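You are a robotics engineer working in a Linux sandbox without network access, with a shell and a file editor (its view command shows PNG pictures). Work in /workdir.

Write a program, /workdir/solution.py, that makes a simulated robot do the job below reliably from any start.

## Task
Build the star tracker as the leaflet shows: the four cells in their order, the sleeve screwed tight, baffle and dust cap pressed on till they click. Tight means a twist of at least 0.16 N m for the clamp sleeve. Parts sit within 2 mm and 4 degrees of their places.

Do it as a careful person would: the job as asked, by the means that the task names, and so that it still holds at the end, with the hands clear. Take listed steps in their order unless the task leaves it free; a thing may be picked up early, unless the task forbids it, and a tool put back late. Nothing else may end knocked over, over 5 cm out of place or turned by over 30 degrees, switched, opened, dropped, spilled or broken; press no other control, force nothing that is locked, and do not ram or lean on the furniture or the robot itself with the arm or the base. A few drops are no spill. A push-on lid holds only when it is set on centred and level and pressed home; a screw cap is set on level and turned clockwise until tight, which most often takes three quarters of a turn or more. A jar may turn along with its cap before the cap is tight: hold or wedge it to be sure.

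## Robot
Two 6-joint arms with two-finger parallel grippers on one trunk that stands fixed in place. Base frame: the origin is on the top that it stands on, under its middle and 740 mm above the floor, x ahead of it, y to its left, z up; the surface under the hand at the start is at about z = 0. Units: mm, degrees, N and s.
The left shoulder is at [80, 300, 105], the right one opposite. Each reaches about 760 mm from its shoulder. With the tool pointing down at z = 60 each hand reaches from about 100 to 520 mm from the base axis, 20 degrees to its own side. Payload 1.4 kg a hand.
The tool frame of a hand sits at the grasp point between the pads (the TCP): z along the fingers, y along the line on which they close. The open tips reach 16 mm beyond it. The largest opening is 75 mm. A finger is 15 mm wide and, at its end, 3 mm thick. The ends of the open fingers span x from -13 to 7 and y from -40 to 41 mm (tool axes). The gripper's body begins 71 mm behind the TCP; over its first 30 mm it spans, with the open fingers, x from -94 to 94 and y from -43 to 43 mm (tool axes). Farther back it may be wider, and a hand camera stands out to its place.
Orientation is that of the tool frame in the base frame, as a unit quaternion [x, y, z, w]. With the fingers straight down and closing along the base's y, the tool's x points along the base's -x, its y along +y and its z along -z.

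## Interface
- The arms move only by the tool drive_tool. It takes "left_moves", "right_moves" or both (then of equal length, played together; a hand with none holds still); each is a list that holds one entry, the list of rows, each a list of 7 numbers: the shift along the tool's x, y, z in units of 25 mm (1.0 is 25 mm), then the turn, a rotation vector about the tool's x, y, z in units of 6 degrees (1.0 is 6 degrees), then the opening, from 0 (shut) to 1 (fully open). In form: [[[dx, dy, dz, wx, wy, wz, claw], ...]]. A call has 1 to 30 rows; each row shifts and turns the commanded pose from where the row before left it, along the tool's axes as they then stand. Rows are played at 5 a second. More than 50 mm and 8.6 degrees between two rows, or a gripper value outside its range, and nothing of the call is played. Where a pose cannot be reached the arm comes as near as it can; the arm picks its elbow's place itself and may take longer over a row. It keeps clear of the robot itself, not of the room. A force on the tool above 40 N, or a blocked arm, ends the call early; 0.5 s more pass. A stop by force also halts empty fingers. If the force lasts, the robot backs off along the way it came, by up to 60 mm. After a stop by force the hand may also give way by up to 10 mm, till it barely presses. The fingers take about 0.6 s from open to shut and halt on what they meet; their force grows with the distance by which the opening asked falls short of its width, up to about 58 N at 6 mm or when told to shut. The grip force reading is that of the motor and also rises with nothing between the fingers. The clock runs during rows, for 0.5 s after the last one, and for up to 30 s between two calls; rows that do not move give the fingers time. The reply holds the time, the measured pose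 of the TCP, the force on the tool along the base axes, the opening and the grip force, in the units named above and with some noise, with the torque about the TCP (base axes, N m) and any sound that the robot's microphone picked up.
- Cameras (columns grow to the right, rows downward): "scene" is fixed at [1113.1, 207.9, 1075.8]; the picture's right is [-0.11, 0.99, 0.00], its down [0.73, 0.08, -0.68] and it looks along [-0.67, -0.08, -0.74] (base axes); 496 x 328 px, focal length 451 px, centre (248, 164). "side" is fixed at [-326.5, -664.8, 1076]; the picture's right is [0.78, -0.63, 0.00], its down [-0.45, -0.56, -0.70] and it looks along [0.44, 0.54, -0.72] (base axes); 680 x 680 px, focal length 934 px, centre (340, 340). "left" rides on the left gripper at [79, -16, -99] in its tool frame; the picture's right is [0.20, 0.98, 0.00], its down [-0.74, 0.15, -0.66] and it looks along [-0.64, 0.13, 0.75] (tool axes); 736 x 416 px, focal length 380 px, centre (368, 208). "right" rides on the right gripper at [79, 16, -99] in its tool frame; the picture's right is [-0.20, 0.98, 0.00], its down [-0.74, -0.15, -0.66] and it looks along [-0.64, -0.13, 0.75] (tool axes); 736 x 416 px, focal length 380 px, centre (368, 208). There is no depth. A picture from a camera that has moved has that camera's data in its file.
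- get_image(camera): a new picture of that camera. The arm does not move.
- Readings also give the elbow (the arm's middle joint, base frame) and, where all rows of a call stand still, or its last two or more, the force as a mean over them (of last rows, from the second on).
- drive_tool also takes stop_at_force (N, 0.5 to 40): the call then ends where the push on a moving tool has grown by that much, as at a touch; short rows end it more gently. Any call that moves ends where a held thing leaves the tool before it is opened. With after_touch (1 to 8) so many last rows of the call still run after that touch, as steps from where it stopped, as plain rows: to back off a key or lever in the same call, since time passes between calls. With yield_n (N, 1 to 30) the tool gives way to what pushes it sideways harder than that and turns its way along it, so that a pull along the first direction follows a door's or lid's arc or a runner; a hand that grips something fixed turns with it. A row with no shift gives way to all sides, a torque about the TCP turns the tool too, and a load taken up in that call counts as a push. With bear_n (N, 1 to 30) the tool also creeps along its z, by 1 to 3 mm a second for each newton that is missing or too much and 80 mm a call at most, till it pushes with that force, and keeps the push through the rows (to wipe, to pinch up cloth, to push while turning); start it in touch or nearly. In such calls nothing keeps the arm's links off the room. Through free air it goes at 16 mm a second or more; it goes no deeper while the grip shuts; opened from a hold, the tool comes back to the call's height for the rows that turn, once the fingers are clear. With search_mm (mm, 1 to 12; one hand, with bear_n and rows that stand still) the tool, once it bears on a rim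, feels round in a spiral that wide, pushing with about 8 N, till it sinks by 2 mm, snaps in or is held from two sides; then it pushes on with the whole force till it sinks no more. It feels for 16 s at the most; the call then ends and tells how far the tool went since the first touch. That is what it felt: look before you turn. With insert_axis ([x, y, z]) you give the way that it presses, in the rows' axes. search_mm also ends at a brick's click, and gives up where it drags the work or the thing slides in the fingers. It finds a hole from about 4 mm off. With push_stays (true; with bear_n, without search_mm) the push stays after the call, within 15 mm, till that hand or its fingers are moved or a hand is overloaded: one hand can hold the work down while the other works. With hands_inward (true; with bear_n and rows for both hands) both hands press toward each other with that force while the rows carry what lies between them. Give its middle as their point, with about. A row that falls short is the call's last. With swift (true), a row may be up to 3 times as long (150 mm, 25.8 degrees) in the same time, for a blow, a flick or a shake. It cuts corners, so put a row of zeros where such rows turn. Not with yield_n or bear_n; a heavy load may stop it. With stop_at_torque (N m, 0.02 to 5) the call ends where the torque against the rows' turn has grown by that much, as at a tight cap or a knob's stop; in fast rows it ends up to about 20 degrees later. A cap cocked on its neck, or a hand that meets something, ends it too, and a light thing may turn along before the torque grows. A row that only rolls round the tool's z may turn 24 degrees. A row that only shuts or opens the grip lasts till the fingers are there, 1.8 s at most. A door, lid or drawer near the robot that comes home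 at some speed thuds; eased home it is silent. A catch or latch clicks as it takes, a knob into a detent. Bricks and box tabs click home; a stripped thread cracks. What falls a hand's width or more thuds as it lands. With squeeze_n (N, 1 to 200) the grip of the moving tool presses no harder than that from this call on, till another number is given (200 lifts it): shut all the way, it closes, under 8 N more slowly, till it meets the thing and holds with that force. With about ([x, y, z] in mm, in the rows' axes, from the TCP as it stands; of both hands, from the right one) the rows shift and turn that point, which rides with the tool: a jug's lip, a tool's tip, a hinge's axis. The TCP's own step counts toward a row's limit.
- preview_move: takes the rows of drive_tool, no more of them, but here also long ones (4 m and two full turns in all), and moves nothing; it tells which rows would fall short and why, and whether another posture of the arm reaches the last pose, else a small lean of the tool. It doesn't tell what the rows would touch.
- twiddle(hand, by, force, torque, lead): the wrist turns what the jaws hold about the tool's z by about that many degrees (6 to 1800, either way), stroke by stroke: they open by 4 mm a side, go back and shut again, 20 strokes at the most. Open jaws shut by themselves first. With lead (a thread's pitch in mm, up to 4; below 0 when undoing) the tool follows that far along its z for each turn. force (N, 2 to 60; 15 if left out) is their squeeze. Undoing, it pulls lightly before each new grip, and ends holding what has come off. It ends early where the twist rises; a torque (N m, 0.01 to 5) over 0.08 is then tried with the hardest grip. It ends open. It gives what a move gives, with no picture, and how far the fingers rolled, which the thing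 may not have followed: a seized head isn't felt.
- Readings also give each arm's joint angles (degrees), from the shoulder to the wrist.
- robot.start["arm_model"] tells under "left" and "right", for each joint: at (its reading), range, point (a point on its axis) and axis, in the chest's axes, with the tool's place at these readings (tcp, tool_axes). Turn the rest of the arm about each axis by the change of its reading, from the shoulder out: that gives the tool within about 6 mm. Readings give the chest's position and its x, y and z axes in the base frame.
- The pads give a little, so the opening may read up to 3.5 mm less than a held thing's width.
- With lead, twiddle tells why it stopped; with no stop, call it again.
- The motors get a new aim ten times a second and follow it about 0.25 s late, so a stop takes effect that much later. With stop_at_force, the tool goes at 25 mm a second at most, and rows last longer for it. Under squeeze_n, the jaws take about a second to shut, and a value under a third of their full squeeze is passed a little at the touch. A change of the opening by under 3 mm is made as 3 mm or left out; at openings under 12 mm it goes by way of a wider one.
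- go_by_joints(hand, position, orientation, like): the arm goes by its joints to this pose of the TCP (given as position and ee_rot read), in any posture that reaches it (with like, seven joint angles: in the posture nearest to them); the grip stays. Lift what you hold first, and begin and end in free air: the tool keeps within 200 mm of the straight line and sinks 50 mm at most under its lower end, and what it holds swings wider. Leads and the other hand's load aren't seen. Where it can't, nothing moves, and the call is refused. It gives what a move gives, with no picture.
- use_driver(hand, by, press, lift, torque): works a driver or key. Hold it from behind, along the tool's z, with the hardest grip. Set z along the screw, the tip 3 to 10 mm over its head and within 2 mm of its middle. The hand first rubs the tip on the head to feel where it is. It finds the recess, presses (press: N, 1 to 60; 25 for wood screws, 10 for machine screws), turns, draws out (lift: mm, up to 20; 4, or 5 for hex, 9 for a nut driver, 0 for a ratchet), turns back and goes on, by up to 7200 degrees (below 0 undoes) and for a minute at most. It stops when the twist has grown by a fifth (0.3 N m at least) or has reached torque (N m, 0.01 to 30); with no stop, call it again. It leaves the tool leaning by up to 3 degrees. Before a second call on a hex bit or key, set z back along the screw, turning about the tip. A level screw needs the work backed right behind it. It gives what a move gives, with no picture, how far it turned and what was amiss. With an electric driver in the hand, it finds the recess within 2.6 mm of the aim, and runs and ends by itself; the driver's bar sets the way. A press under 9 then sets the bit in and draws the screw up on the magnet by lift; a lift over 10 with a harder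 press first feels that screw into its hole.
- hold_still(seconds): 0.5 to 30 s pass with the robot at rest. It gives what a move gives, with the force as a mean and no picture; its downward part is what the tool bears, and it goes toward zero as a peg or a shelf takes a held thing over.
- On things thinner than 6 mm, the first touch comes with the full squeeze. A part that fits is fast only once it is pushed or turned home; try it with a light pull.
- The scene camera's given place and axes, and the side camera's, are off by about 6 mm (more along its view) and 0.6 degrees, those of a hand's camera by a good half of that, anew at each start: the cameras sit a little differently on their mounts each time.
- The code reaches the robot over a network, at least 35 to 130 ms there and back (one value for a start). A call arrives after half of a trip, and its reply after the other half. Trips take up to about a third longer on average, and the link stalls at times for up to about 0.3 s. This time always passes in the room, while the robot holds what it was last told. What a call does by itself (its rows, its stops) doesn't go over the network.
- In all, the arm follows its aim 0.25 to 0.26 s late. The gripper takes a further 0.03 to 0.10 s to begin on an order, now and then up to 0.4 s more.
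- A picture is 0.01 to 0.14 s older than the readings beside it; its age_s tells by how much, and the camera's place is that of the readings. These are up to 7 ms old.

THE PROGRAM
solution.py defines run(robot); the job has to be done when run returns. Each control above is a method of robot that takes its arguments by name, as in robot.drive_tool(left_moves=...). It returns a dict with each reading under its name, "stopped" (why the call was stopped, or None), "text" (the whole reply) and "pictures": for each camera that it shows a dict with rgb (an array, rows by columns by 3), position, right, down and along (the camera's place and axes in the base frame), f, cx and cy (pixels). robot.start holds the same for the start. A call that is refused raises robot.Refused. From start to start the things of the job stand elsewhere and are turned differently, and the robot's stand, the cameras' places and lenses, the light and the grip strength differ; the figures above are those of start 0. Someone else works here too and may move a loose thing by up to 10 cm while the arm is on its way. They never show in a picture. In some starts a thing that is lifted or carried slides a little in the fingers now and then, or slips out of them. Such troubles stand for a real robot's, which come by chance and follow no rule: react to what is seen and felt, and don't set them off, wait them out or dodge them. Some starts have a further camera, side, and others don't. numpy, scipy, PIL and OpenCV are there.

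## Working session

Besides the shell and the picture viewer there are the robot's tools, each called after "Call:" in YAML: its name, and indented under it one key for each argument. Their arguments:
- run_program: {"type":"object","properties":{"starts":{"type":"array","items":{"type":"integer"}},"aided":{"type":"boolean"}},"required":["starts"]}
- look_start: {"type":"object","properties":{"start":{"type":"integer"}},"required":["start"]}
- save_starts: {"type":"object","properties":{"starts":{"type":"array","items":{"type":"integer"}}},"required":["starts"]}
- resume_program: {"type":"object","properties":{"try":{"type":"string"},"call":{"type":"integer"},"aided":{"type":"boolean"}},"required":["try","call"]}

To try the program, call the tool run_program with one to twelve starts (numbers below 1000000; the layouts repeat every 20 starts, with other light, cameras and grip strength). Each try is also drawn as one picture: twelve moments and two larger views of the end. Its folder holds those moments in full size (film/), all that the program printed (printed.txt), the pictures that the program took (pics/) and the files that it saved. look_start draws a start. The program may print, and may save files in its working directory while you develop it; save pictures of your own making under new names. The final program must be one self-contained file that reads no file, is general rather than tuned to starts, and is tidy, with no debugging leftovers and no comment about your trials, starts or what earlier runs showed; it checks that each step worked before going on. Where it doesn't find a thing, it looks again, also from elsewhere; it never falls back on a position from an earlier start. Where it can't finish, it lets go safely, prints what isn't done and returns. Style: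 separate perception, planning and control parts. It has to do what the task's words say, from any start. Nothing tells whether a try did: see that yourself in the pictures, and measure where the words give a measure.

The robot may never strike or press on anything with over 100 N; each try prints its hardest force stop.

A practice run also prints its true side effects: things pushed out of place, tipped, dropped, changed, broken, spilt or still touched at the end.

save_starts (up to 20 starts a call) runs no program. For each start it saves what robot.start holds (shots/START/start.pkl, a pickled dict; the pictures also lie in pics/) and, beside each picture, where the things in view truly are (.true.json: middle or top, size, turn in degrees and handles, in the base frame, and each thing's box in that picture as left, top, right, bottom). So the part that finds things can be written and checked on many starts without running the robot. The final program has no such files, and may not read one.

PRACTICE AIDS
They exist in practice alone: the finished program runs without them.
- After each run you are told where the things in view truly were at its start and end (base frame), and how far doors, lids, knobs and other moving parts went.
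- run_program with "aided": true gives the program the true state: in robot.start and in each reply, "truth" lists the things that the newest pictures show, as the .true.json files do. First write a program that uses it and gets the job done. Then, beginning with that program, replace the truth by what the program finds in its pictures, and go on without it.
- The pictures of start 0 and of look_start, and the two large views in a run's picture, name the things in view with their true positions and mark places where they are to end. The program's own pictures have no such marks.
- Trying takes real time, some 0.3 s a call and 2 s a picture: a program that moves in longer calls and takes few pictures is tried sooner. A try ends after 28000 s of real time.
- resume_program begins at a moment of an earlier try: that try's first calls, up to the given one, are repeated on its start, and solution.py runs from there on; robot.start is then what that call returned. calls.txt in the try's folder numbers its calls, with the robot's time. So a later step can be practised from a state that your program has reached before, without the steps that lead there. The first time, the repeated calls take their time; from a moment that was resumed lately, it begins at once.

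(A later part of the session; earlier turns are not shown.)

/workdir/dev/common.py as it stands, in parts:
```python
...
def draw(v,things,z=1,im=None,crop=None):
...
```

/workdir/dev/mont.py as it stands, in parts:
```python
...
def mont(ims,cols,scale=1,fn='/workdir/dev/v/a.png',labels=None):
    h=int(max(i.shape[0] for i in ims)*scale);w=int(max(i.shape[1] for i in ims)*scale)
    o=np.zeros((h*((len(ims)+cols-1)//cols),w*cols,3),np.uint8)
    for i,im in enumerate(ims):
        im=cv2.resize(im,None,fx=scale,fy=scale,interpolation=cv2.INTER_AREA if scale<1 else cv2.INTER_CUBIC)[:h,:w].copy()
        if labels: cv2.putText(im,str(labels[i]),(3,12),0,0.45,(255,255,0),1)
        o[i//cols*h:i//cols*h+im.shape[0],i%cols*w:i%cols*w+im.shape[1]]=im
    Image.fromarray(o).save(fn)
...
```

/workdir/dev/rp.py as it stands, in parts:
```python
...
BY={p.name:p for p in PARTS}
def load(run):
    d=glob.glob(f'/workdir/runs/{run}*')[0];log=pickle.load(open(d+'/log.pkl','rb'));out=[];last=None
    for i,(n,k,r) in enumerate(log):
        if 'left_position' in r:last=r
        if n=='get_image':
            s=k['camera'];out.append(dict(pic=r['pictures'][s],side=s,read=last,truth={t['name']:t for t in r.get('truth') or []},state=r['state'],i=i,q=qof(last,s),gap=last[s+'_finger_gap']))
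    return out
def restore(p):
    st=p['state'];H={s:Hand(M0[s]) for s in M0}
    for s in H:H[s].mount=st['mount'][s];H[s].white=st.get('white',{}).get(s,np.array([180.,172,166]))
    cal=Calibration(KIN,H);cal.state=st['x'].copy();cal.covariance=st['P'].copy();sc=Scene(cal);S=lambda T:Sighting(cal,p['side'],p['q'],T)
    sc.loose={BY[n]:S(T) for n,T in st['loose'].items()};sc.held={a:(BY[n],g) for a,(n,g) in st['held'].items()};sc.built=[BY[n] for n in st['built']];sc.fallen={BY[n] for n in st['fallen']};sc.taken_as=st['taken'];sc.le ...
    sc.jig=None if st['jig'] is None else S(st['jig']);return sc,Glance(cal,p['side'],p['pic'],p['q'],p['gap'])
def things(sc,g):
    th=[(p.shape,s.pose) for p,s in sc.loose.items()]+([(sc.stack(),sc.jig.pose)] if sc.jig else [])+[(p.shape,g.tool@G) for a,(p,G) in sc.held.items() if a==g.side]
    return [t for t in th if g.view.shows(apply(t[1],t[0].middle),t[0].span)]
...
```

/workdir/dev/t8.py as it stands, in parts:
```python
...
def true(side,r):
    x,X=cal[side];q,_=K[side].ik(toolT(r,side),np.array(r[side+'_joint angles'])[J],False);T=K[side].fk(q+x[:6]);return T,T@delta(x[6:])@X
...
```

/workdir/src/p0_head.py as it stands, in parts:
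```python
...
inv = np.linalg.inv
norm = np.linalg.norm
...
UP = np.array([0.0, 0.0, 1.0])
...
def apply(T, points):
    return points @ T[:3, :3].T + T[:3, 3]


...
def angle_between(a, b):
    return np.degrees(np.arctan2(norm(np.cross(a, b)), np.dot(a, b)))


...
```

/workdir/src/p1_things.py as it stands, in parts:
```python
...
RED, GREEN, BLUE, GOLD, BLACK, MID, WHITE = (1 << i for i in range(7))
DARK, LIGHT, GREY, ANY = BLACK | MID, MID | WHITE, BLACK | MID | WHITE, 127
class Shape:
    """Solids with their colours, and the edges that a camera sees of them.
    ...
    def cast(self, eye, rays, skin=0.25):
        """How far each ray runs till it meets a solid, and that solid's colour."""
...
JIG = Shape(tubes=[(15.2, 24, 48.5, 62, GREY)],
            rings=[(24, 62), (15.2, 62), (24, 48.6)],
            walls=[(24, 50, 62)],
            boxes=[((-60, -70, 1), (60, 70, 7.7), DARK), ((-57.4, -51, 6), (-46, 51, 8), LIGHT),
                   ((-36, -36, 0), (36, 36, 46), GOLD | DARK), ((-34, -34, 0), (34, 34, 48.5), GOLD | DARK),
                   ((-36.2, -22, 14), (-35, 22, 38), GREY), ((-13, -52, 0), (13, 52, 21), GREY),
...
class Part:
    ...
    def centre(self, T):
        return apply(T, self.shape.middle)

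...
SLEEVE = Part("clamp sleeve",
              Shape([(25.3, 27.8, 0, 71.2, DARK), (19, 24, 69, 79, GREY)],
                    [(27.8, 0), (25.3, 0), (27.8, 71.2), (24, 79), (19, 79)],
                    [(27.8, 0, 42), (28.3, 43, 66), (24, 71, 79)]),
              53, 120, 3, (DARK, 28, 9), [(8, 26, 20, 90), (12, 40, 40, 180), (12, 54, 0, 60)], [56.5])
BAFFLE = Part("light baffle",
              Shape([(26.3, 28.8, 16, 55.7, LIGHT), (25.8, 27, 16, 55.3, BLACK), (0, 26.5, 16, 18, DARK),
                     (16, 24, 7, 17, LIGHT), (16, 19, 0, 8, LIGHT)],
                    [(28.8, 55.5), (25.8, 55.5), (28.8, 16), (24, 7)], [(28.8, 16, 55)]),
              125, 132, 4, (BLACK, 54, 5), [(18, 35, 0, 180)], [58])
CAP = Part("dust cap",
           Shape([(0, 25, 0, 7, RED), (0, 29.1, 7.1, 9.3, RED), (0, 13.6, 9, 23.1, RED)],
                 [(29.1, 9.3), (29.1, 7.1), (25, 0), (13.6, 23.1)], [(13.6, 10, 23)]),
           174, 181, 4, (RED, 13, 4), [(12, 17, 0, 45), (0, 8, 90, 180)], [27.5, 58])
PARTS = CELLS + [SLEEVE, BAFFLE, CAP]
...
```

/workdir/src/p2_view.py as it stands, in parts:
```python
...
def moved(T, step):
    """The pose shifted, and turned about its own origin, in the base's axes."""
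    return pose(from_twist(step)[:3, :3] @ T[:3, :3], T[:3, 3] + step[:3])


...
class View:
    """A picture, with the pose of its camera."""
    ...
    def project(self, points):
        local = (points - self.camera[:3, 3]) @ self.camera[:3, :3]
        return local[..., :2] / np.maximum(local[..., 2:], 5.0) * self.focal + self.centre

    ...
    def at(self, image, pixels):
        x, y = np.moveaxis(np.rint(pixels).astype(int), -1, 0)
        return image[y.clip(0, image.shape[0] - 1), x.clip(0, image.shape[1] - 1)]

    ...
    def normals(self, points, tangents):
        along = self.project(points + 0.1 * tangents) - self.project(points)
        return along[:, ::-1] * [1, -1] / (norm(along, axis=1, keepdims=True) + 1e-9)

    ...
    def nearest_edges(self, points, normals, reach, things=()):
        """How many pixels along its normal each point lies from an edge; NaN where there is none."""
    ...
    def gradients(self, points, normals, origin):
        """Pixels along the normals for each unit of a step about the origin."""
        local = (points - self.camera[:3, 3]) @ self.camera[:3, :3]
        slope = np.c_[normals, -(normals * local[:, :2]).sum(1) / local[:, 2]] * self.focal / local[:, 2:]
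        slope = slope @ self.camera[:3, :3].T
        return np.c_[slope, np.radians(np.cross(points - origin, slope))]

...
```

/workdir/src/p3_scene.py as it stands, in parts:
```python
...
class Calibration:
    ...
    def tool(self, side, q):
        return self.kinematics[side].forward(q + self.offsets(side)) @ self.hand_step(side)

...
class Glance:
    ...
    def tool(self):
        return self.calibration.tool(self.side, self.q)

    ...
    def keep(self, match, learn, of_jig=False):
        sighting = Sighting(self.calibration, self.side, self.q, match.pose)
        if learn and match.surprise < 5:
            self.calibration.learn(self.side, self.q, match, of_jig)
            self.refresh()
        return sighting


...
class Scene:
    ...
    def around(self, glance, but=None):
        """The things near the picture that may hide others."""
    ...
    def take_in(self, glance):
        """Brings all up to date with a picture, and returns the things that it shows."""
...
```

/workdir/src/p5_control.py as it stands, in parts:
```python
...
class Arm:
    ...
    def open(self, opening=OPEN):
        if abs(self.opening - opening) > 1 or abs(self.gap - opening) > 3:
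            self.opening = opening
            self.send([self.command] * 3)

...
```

```bash
cd /workdir/dev; export OMP_NUM_THREADS=1 OPENBLAS_NUM_THREADS=1; python3 - <<'E'
import json,glob
seen={}
for f in glob.glob('/workdir/shots/*/pics/*.true.json')[:40]:
    d=json.load(open(f))
    for t in (d['things'] if isinstance(d,dict) and 'things' in d else d):
        if isinstance(t,dict): seen.setdefault(t['name'],set()).add(str(t.get('size'))+str(t.get('foot_top_z')))
for k,v in seen.items(): print(k,list(v)[:4])
E
cat > t37.py <<'E'
from rp import *
def crop(run,i,part,z=5,half=None,over=True):
    P=load(run);sc,g=restore(P[i]);sc.take_in(g)
    T=g.tool@sc.held[g.side][1] if g.side in sc.held and sc.held[g.side][0] is part else sc.loose[part].pose
    c=g.view.project(part.centre(T)).astype(int);h=half or 75
    im=draw(g.view,things(sc,g) if over else [],z)
    im=np.pad(im,((h*z,h*z),(h*z,h*z),(0,0)))
    return im[c[1]*z:(c[1]+2*h)*z,c[0]*z:(c[0]+2*h)*z]
if __name__=='__main__':
    mont([crop('024_start42',82,CAP,4,90,False),crop('024_start42',82,CAP,4,90),crop('024_start42',80,CAP,6,60,False),crop('024_start42',81,CAP,4,90,False)],2)
E
python3 t37.py
```

```text
filter cell ['[45.0, 45.0, 17.0][0.0, 17.0]']
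thick lens cell ['[45.0, 45.0, 25.0][0.0, 25.0]']
aperture cell ['[45.0, 45.0, 16.0][0.0, 16.0]']
thin lens cell ['[45.0, 45.0, 20.0][-1.0, 24.0]', '[45.0, 45.0, 20.0][0.0, 20.0]']
clamp sleeve ['[56.0, 56.0, 79.0][0.0, 56.0]', '[56.0, 56.0, 79.0][-4.0, 60.0]']
light baffle ['[58.0, 58.0, 56.0][0.0, 56.0]']
dust cap ['[58.0, 58.0, 23.0][0.0, 23.0]']
leaflet ['[420.0, 193.0, 265.0][0.0, 265.0]']
   held [n134 sight0.81 e0.53 c0.88 s0.7]
   slid? [n134 sight0.82 e0.54 c0.88 s1.7]
   held [n134 sight0.81 e0.53 c0.88 s0.7]
   slid? [n134 sight0.82 e0.54 c0.88 s1.7]
```

View /workdir/dev/v/a.png

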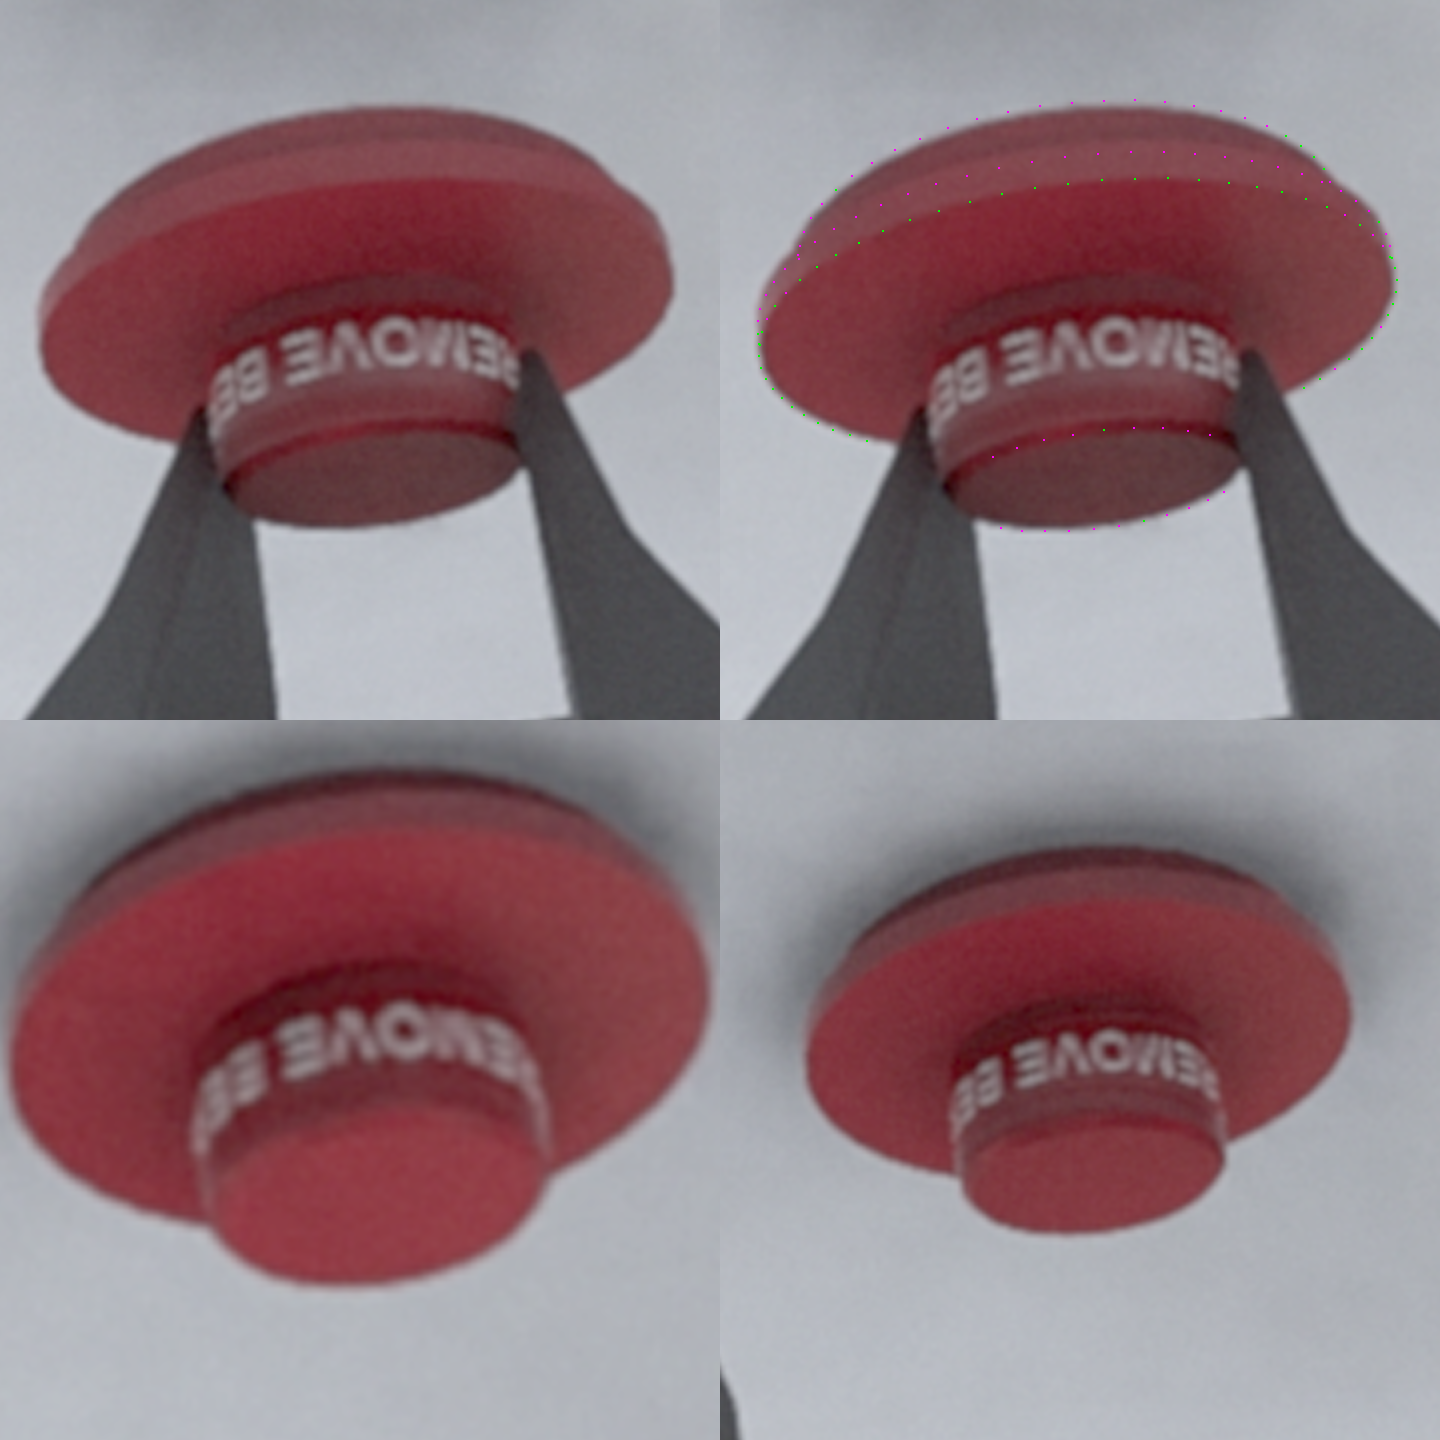

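```bash
cd /workdir/dev; export OMP_NUM_THREADS=1 OPENBLAS_NUM_THREADS=1; grep -n "held\|==" ../runs/024_start41/out.txt | head -40 | cut -c1-80 | tr '\n' ' '; grep -B3 "miss" ../runs/024_start41/out.txt | grep pic | head -22 | tr '\n' ' '; cat > t38.py <<'E'
from t37 import *
mont([crop('024_start41',43,SLEEVE,3,110,False),crop('024_start42',66,SLEEVE,3,110,False),crop('024_start42',71,BAFFLE,3,110,False),crop('024_start42',71,BAFFLE,3,110,True)],2)
E
python3 t38.py
```

```text
28:== filter cell 0 35.9 37:   held [n117 sight0.80 e0.66 c0.98 s1.3] 41:   held [n121 sight0.82 e0.76 c0.98 s1.2] 46:   held [n117 sight0.80 e0.70 c0.99 s1.3] 51:   held [n118 sight0.80 e0.68 c0.99 s1.3] 60:== thick lens cell 0 82.8 67:   held [n115 sight0.75 e0.72 c0.98 s1.8] 71:   held [n113 sight0.74 e0.70 c0.97 s2.1] 76:   held [n113 sight0.74 e0.71 c0.97 s2.1] 81:   held [n113 sight0.74 e0.66 c0.97 s2.1] 89:== aperture cell 0 119.3 96:   held [n117 sight0.80 e0.70 c0.91 s1.3] 100:   held [n117 sight0.80 e0.73 c0.91 s1.2] 105:   held [n117 sight0.80 e0.69 c0.92 s1.9] 112:   held [n117 sight0.80 e0.69 c0.92 s1.5] 123:== thin lens cell 0 150.2 131:   held [n118 sight0.79 e0.72 c0.98 s0.9] 135:   held [n118 sight0.79 e0.69 c0.98 s0.9] 140:   held [n118 sight0.79 e0.64 c0.99 s0.8] 145:   held [n118 sight0.79 e0.69 c0.99 s0.9] 150:   held [n118 sight0.79 e0.70 c0.99 s0.8] 155:   held [n119 sight0.80 e0.59 c0.98 s0.9] 163:== clamp sleeve 0 185.2 171:   held [n201 sight0.80 e0.86 c0.99 s2.4] 175:   held [n207 sight0.81 e0.81 c1.00 s2.4] 180:   held [n199 sight0.80 e0.79 c0.97 s3.3] 183:== clamp sleeve 1 214.4 186:   held [n197 sight0.80 e0.81 c1.00 s4.8] 191:   held [n201 sight0.81 e0.78 c1.00 s0.4] 194:== clamp sleeve 2 216.1 196:   held [n199 sight0.81 e0.78 c1.00 s0.4] 200:   held [n195 sight0.80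 e0.78 c1.00 s1.8] 203:== clamp sleeve 3 219.0 206:   held [n195 sight0.80 e0.75 c1.00 s0.3] 210:   held [n200 sight0.81 e0.72 c1.00 s1.8] 213:== clamp sleeve 4 221.7 216:   held [n195 sight0.80 e0.78 c1.00 s0.3] 220:   held [n198 sight0.80 e0.73 c1.00 s2.5] 223:== clamp sleeve 5 224.5 226:   held [n200 sight0.81 e0.76 c1.00 s1.1]    held [n207 sight0.81 e0.82 c1.00 s2.4]
   jig [n184 sight0.87 e0.51 c0.88 s2.5]
   jig [n136 sight0.57 e0.47 c0.90 s2.0]
   seated? [n240 sight1.00 e0.74 c1.00 s0.2] [n240 sight1.00 e0.74 c1.00 s0.5]
   held [n151 sight0.69 e0.65 c0.97 s0.6]
   held [n151 sight0.69 e0.65 c0.97 s0.6]
```

View /workdir/dev/v/a.png

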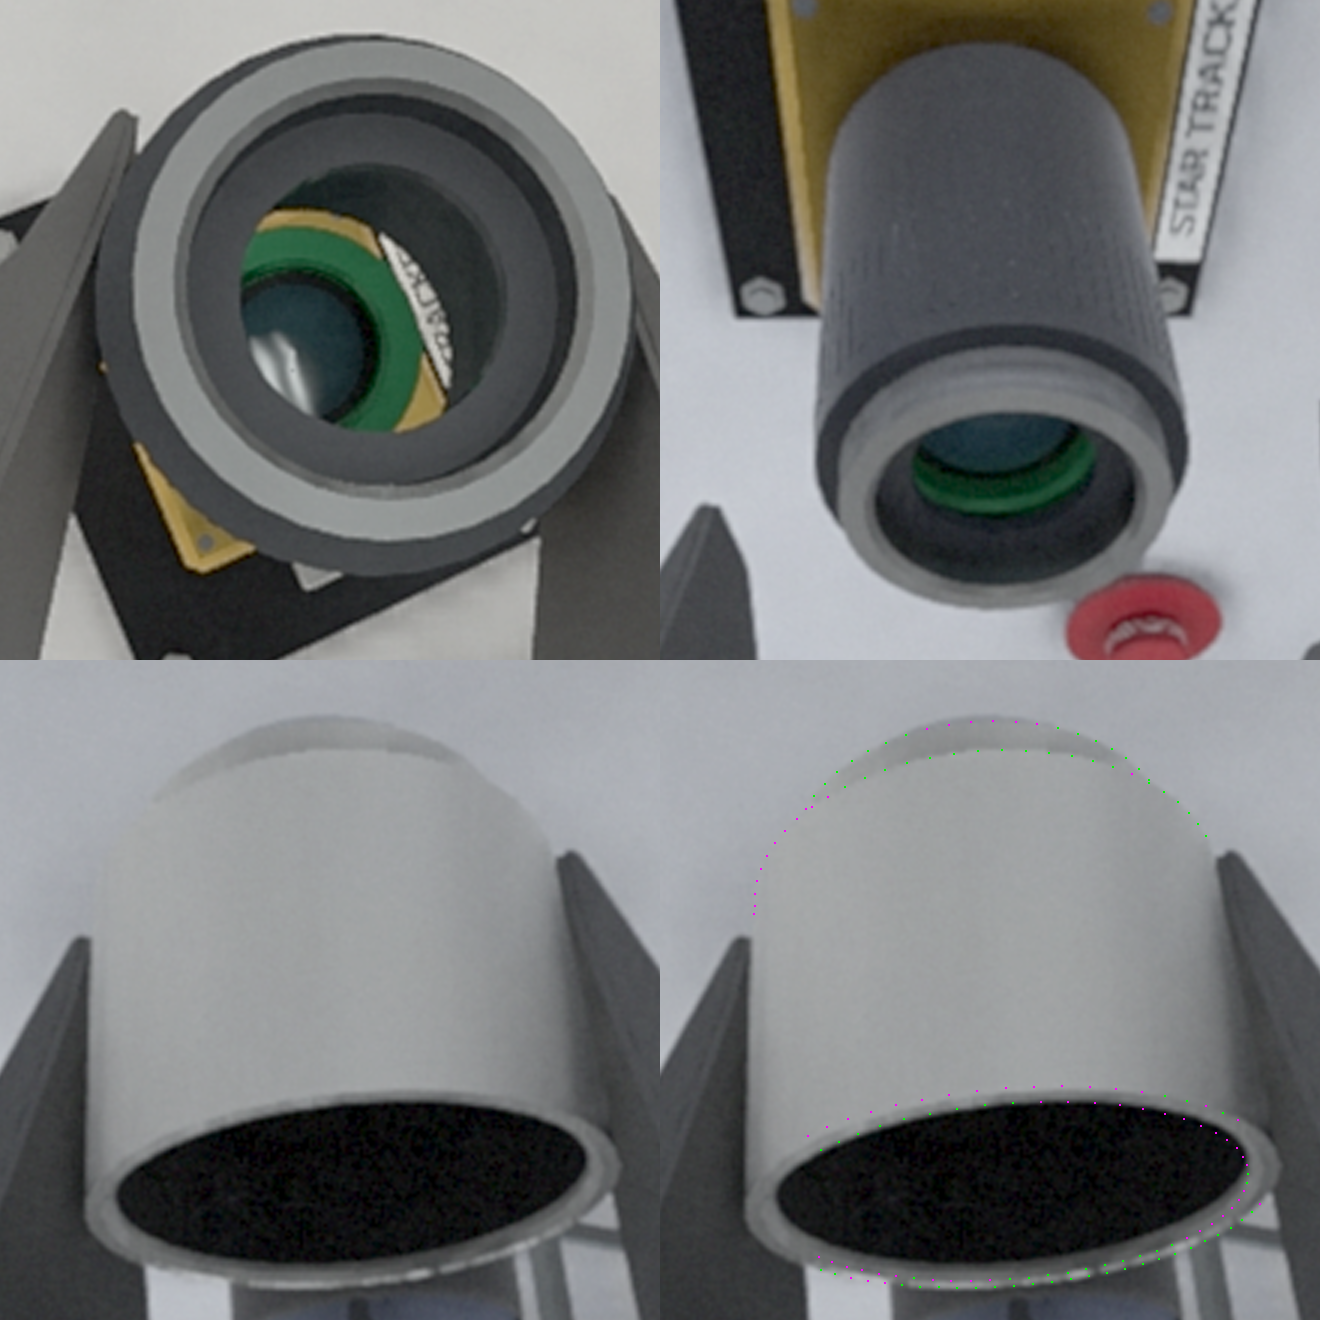

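```bash
cd /workdir/dev; export OMP_NUM_THREADS=1 OPENBLAS_NUM_THREADS=1; cat > t39.py <<'E'
# collect close views of each part
from rp import *
import io,contextlib
out={p.name:[] for p in PARTS}
for run in sys.argv[1:]:
    P=load(run);last={}
    for i,p in enumerate(P):
        if p['state']['jig'] is None: continue
        sc,g=restore(p)
        with contextlib.redirect_stdout(io.StringIO()): seen=sc.take_in(g)
        for part in seen:
            if part is JIG: continue
            held=g.side in sc.held and sc.held[g.side][0] is part
            T=g.tool@sc.held[g.side][1] if held else sc.loose[part].pose
            rel=inv(g.view.camera)@T;eye=inv(rel)[:3,3]
            if norm(part.centre(rel))>230: continue
            if part.name in last and norm(eye-last[part.name])<6: continue
            last[part.name]=eye
            out[part.name].append(dict(run=run,i=i,held=held,rel=rel,rgb=g.view.rgb,f=g.view.focal,c=g.view.centre+.5,kinds=g.view.kinds,others=[(s,inv(g.view.camera)@X) for s,X in sc.around(g,part)]))
print({k:len(v) for k,v in out.items()})
pickle.dump(out,open('close.pkl','wb'))
E
time python3 t39.py 024_start41 024_start42 024_start44 024_start52 023_start41
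```

```text
{'filter cell': 20, 'thick lens cell': 20, 'aperture cell': 16, 'thin lens cell': 16, 'clamp sleeve': 27, 'light baffle': 8, 'dust cap': 3}
real	0m42.611s
user	0m41.958s
sys	0m0.597s
```

```bash
cd /workdir/dev; export OMP_NUM_THREADS=1 OPENBLAS_NUM_THREADS=1; cat > t40.py <<'E'
from rp import *
np.set_printoptions(precision=2)
D=pickle.load(open('close.pkl','rb'))
def views(name):
    o=[]
    for d in D[name]:
        v=View(dict(rgb=d['rgb'],f=d['f'],cx=d['c'][0],cy=d['c'][1]),np.eye(4));v.kinds=d['kinds'];o.append([v,d['rel'].copy(),d['others'],d])
    return o
def ba(name,make,x0,sig,its=(3,2.5,2,2,1.6,1.6),V=None):
    names=list(x0);x=np.array([x0[k] for k in names],float);xs=x.copy();S=np.array([sig.get(k,1.) for k in names]);V=V or views(name)
    for reach in its:
        sh=make(**dict(zip(names,x)));H=np.diag(1/S**2);b=-(x-xs)/S**2;keep=[];stat=np.zeros((len(sh.rings)+1,3))
        shs=[make(**dict(zip(names,x+1e-3*e))) for e in np.eye(len(x))]
        for v,T,others,d in V:
            eye=inv(T)[:3,3]
            def ed(s):
                E=[np.c_[r*np.cos(t),r*np.sin(t),0*t+z,-np.sin(t),np.cos(t),0*t,0*t+k] for k,(r,z) in enumerate(s.rings) for t in [np.linspace(0,2*np.pi,60,endpoint=False)]]
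                for r,f,tp in s.walls:
                    h=np.arccos(min(1,r/norm(eye[:2])))
                    for sd in(-h,h):
                        a=np.arctan2(eye[1],eye[0])+sd;z=np.linspace(f,tp,10)[1:-1];E.append(np.c_[0*z+r*np.cos(a),0*z+r*np.sin(a),z,0*z,0*z,0*z+1,0*z+len(s.rings)])
                return np.vstack(E)
            E=ed(sh);P=apply(T,E[:,:3]);dist=norm(P,axis=1);rays=P/dist[:,None]
            ok=np.all([v.cast(*t,rays)[0]>dist for t in [(sh,T),*others]],0)&(v.at(v.kinds,v.project(P))>0)
            P=P[ok];N=v.normals(P,E[ok,3:6]@T[:3,:3].T);g=v.nearest_edges(P,N,reach,[(sh,T),*others]);f=~np.isnan(g)
            for k in range(len(stat)): m=E[ok,6]==k;stat[k]+=m.sum(),(np.abs(g[m])<.9).sum(),f[m].sum()
            Jp=v.gradients(P,N,T[:3,3]);Jx=np.array([(((ed(s)[ok,:3]-E[ok,:3])@T[:3,:3].T)*Jp[:,:3]).sum(1)/1e-3 for s in shs]).T
            Jp,Jx,g=Jp[f],Jx[f],g[f];w=1/(1+(g*4/reach)**2)
            A=Jp.T@(Jp*w[:,None])+np.diag(1/np.array([3,3,3,2,2,2.])**2);B=Jp.T@(Jx*w[:,None]);bp=Jp.T@(w*g)
            H+=Jx.T@(Jx*w[:,None])-B.T@inv(A)@B;b+=Jx.T@(w*g)-B.T@inv(A)@bp;keep.append((A,B,bp))
        dx=np.linalg.solve(H,b);x+=dx
        for e,(A,B,bp) in zip(V,keep): e[1]=moved(e[1],inv(A)@(bp-B@dx))
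    print(name,{k:(round(a,2),round(s,2)) for k,a,s in zip(names,x.tolist(),np.sqrt(np.diag(inv(H))).tolist())})
    sh=make(**dict(zip(names,x)))
    for r,s in zip(sh.rings+['walls'],stat): print('   ',np.round(r,1) if r!='walls' else r,int(s[0]),round(s[1]/max(s[0],1),2),round(s[2]/max(s[0],1),2))
    return sh,V
def sheet(sh,V,idx,z=4,h=60,cols=3,over=True):
    ims=[]
    for i in idx:
        v,T,o,d=V[i];c=v.project(apply(T,sh.middle)).astype(int);im=np.pad(draw(v,[(sh,T)]+o if over else [],z),((h*z,h*z),(h*z,h*z),(0,0)));ims.append(im[c[1]*z:(c[1]+2*h)*z,c[0]*z:(c[0]+2*h)*z])
    mont(ims,cols,labels=[f"{V[i][3]['run'][-2:]} {V[i][3]['i']}" for i in idx])
E
cat > t41.py <<'E'
from t40 import *
for n in ['thick lens cell','aperture cell']: print([(d['run'][-2:],d['i'],d['held'],round(angle_between(inv(d['rel'])[:3,3],UP))) for d in D[n]])
ims=[]
for n in ['filter cell','thick lens cell','aperture cell','thin lens cell']:
    V=views(n);a=np.array([angle_between(inv(e[1])[:3,3],UP)+norm(e[1][:3,3])*0 for e in V]);near=[i for i,e in enumerate(V) if norm(e[1][:3,3])<185]
    idx=[min(near,key=lambda i:a[i]),max(near,key=lambda i:a[i])]
    for i in idx:
        v,T,o,d=V[i];h=70;z=3;c=v.project(apply(T,BY[n].shape.middle)).astype(int);im=np.pad(draw(v,[],z),((h*z,h*z),(h*z,h*z),(0,0)));ims.append(im[c[1]*z:(c[1]+2*h)*z,c[0]*z:(c[0]+2*h)*z])
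mont(ims,4)
E
python3 t41.py
```

```text
[('41', 17, False, 37), ('41', 18, False, 41), ('41', 19, True, 48), ('41', 23, False, 36), ('42', 26, False, 38), ('42', 28, False, 38), ('42', 30, False, 37), ('42', 31, False, 41), ('42', 32, True, 45), ('42', 36, False, 37), ('44', 17, False, 7), ('44', 18, False, 10), ('52', 20, False, 38), ('52', 21, False, 42), ('52', 22, True, 47), ('52', 27, False, 37), ('41', 17, False, 37), ('41', 18, False, 40), ('41', 19, True, 48), ('41', 25, False, 36)]
[('41', 24, False, 51), ('41', 25, False, 52), ('41', 26, True, 58), ('41', 30, False, 49), ('42', 37, False, 44), ('42', 38, False, 47), ('42', 39, True, 54), ('42', 45, False, 43), ('52', 28, False, 44), ('52', 29, False, 48), ('52', 30, True, 55), ('52', 36, False, 45), ('41', 26, False, 51), ('41', 27, False, 52), ('41', 28, True, 57), ('41', 40, False, 47)]
```

View /workdir/dev/v/a.png

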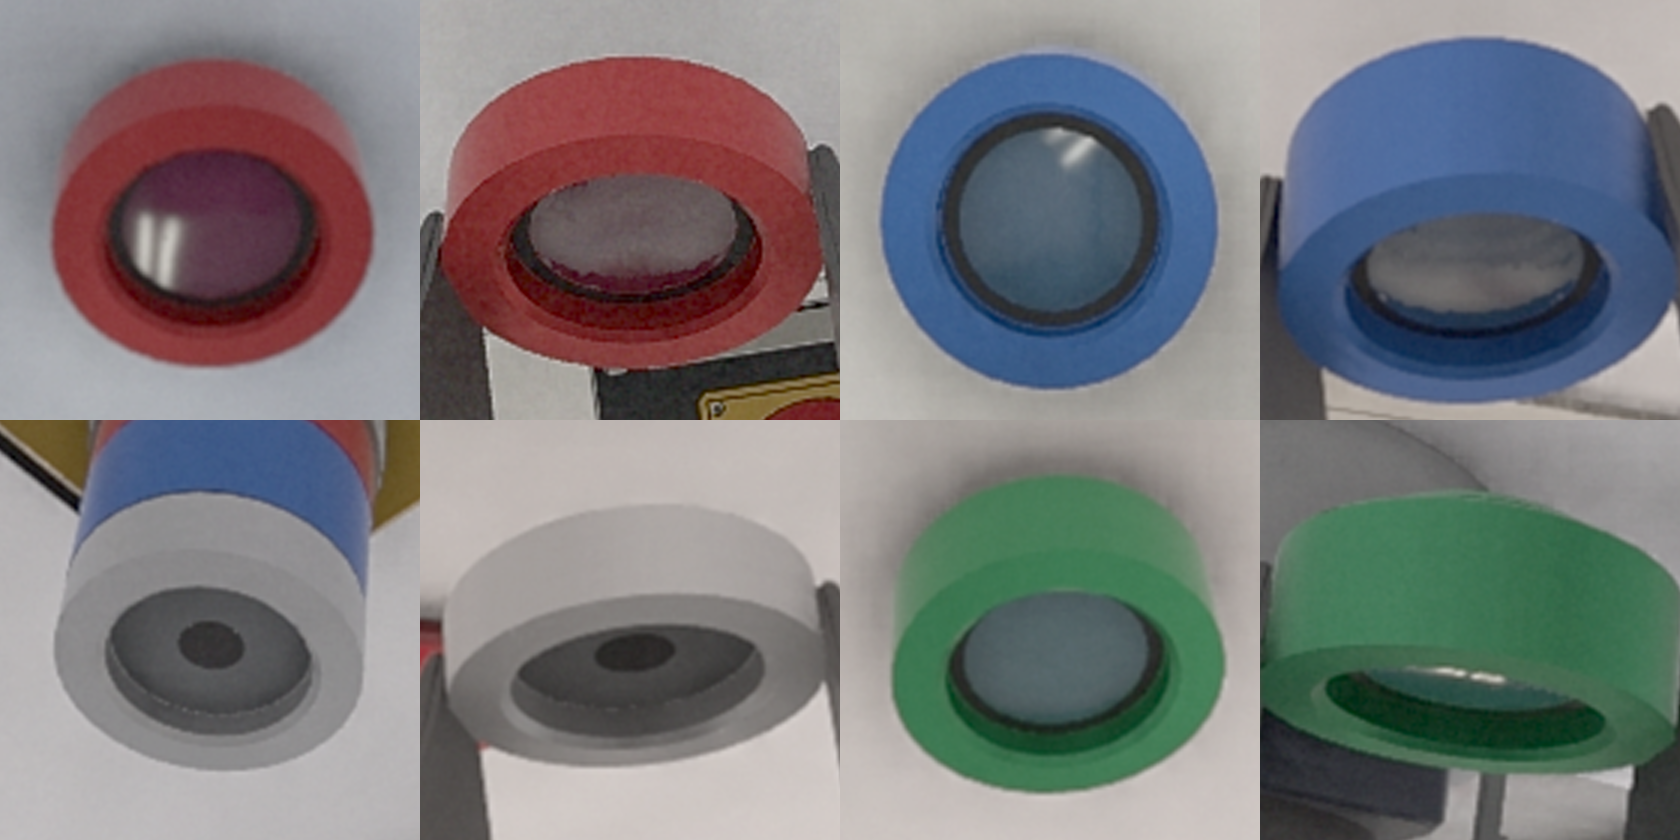

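```bash
cd /workdir/dev; export OMP_NUM_THREADS=1 OPENBLAS_NUM_THREADS=1; cat > t42.py <<'E'
from t40 import *
def cellmaker(h,col,win,inner):
    def make(R,zb,r1,r2,d2,r3,d3,r4,d4):
        return Shape(tubes=[(r1,R,zb,h,col),(r2,R,zb,h-d2,col|BLACK|(MID if col==LIGHT else 0)),(13,15,0,6,col),(0,r2+.6,zb,h-d3,win)],
          rings=[(R,h),(R,zb),(r1,h),(r2,h-d2),(r3,h-d3+.01),(r4,h-d4)],walls=[(R,zb,h)])
    return make
for n,h,col,win,r4 in [('filter cell',17,RED,ANY,13),('thick lens cell',25,BLUE,ANY,13),('aperture cell',16,LIGHT,DARK,5),('thin lens cell',20,GREEN,ANY,13)]:
    sh,V=ba(n,cellmaker(h,col,win,0),dict(R=22.5,zb=5.5,r1=16.3,r2=15.2,d2=1.1,r3=15.1,d3=5.6,r4=r4,d4=5.4),dict(R=.01))
E
python3 t42.py
```

```text
filter cell {'R': (22.5, 0.01), 'zb': (5.28, 0.06), 'r1': (16.41, 0.02), 'r2': (15.39, 0.02), 'd2': (1.4, 0.03), 'r3': (15.01, 0.05), 'd3': (5.52, 0.08), 'r4': (12.53, 0.02), 'd4': (5.35, 0.04)}
    [22.5 17. ] 1104 0.87 0.88
    [22.5  5.3] 563 0.82 0.83
    [16.4 17. ] 1200 0.82 0.86
    [15.4 15.6] 1200 0.95 0.99
    [15.  11.5] 683 0.89 0.93
    [12.5 11.6] 1109 0.83 0.94
    walls 252 0.73 0.85
thick lens cell {'R': (22.5, 0.01), 'zb': (5.25, 0.08), 'r1': (16.42, 0.02), 'r2': (15.35, 0.02), 'd2': (1.34, 0.03), 'r3': (14.95, 0.04), 'd3': (5.34, 0.07), 'r4': (12.47, 0.02), 'd4': (5.29, 0.04)}
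    [22.5 25. ] 1120 0.82 0.84
    [22.5  5.3] 538 0.82 0.83
    [16.4 25. ] 1200 0.86 0.89
    [15.3 23.7] 1188 0.89 0.95
    [14.9 19.7] 722 0.82 0.9
    [12.5 19.7] 1086 0.89 0.97
    walls 257 0.66 0.7
aperture cell {'R': (22.5, 0.01), 'zb': (5.4, 0.05), 'r1': (16.42, 0.03), 'r2': (15.22, 0.02), 'd2': (1.23, 0.03), 'r3': (14.87, 0.07), 'd3': (5.61, 0.07), 'r4': (4.87, 0.02), 'd4': (5.39, 0.03)}
    [22.5 16. ] 883 0.94 0.95
    [22.5  5.4] 464 0.94 0.96
    [16.4 16. ] 960 0.87 0.89
    [15.2 14.8] 934 0.96 0.99
    [14.9 10.4] 492 0.91 0.93
    [ 4.9 10.6] 960 0.99 0.99
    walls 197 0.81 0.88
thin lens cell {'R': (22.5, 0.01), 'zb': (5.19, 0.06), 'r1': (16.43, 0.03), 'r2': (15.29, 0.02), 'd2': (1.28, 0.03), 'r3': (14.89, 0.07), 'd3': (5.35, 0.09), 'r4': (12.45, 0.03), 'd4': (5.3, 0.04)}
    [22.5 20. ] 880 0.87 0.88
    [22.5  5.2] 458 0.84 0.86
    [16.4 20. ] 960 0.84 0.87
    [15.3 18.7] 890 0.98 1.0
    [14.9 14.7] 499 0.82 0.85
    [12.5 14.7] 741 0.96 1.0
    walls 197 0.67 0.78
```

```bash
cd /workdir/dev; export OMP_NUM_THREADS=1 OPENBLAS_NUM_THREADS=1; cat > t43.py <<'E'
from t40 import *
def sleeve(R,R0,ri,z1,rc,top,r1,r2,d2,rs,zs,zu,rk):
    return Shape([(ri,R0,0,z1,DARK),(rs,R,zu,zs,DARK),(r1,rc,z1-.5,top,GREY),(r2,rc,zs-.5,top-d2,GREY)],
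      [(R0,0),(ri,0),(R,z1),(rc,top),(r1,top),(r2,top-d2),(rs,zs),(rs,zu),(r2-.01,zs),(rc+.01,z1)],[(R0,0,42),(rk,43,66),(rc,71,top)])
sh,V=ba('clamp sleeve',sleeve,dict(R=27.9,R0=27.9,ri=25.3,z1=71.2,rc=24,top=79,r1=20,r2=19,d2=1.2,rs=14.5,zs=71,zu=67,rk=28.2),dict(R=.1,top=.3),its=(4,4,3,3,2.5,2,2,1.6))
print([(d['run'][-2:],d['i'],d['held'],round(angle_between(inv(d['rel'])[:3,3],UP))) for d in D['clamp sleeve']])
sheet(sh,V,[2,9,16,19,12,24],2,120)
def baffle(R,h,r1,r2,d2,zb,rn,zn):
    return Shape([(r1,R,zb,h,LIGHT),(r2,r1+.6,zb,h-d2,BLACK),(0,26.5,zb,zb+2,DARK),(16,rn,zn,zb+1,LIGHT),(16,19,0,8,LIGHT)],[(R,h),(r1,h),(r2,h-d2),(R,zb),(rn,zn)],[(R,zb,h)])
ba('light baffle',baffle,dict(R=29,h=56,r1=27,r2=25.8,d2=1.2,zb=16,rn=24,zn=7),dict(R=.1,h=.01),its=(4,4,3,3,2.5,2,2,1.6))
def cap(R,z0,z1,rp,zp,rk,rt,h,zk):
    return Shape([(0,rp,zp,z0+.6,RED|DARK),(0,R,z0,z1,RED|DARK),(0,rk,z1-.6,zk,ANY),(0,rt,z1,h,RED|DARK)],[(R,z1),(R,z0),(rp,zp),(rt,h),(rk,zk),(rk+.01,z1)],[(rk,10,22)])
ba('dust cap',cap,dict(R=29,z0=6,z1=9,rp=25.3,zp=1.2,rk=14,rt=13,h=23,zk=22),dict(R=.1,h=.1,rp=.3),its=(4,4,3,3,2.5,2,2,1.6))
E
python3 t43.py
```

```text
clamp sleeve {'R': (27.94, 0.06), 'R0': (27.79, 0.06), 'ri': (25.4, 0.07), 'z1': (70.83, 0.15), 'rc': (23.98, 0.05), 'top': (78.84, 0.16), 'r1': (20.42, 0.05), 'r2': (19.22, 0.04), 'd2': (1.28, 0.05), 'rs': (13.95, 0.03), 'zs': (70.81, 0.16), 'zu': (67.81, 0.18), 'rk': (28.2, 0.06)}
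    [27.8  0. ] 821 0.87 0.9
    [25.4  0. ] 611 0.86 0.91
    [27.9 70.8] 887 0.91 0.95
    [24.  78.8] 1005 0.95 0.97
    [20.4 78.8] 682 0.91 0.92
    [19.2 77.6] 641 0.81 0.89
    [13.9 70.8] 617 0.76 0.8
    [13.9 67.8] 407 0.51 0.58
    [19.2 70.8] 375 0.41 0.46
    [24.  70.8] 305 0.77 0.87
    walls 954 0.92 0.95
[('41', 40, False, 17), ('41', 41, False, 12), ('41', 42, True, 8), ('41', 61, False, 18), ('42', 37, False, 71), ('42', 53, False, 23), ('42', 54, False, 19), ('42', 55, True, 13), ('42', 65, False, 25), ('42', 66, False, 34), ('42', 67, False, 36), ('42', 68, False, 33), ('44', 14, False, 109), ('44', 15, False, 109), ('52', 45, False, 99), ('52', 46, False, 116), ('52', 47, False, 121), ('52', 48, True, 127), ('52', 50, False, 116), ('52', 51, False, 87), ('52', 52, False, 90), ('52', 53, True, 96), ('52', 69, False, 88), ('41', 48, False, 81), ('41', 49, False, 82), ('41', 50, True, 87), ('41', 68, False, 82)]
light baffle {'R': (29.01, 0.09), 'h': (56.0, 0.01), 'r1': (26.51, 0.1), 'r2': (26.44, 0.09), 'd2': (0.12, 0.05), 'zb': (16.35, 0.16), 'rn': (23.89, 0.21), 'zn': (7.31, 0.31)}
    [29. 56.] 441 0.51 0.78
    [26.5 56. ] 450 0.87 0.93
    [26.4 55.9] 452 0.91 0.92
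    [29.  16.3] 225 0.88 0.93
    [23.9  7.3] 106 0.74 0.77
    walls 108 0.79 0.84
dust cap {'R': (28.98, 0.09), 'z0': (5.95, 0.15), 'z1': (8.92, 0.13), 'rp': (25.49, 0.19), 'zp': (0.67, 0.23), 'rk': (14.0, 0.07), 'rt': (12.97, 0.09), 'h': (23.01, 0.1), 'zk': (22.1, 0.13)}
    [29.   8.9] 142 0.92 0.94
    [29.   5.9] 85 0.93 0.96
    [25.5  0.7] 67 1.0 1.0
    [13. 23.] 159 0.8 0.86
    [14.  22.1] 119 0.9 0.92
    [14.   8.9] 96 0.7 0.72
    walls 33 0.64 0.94
```

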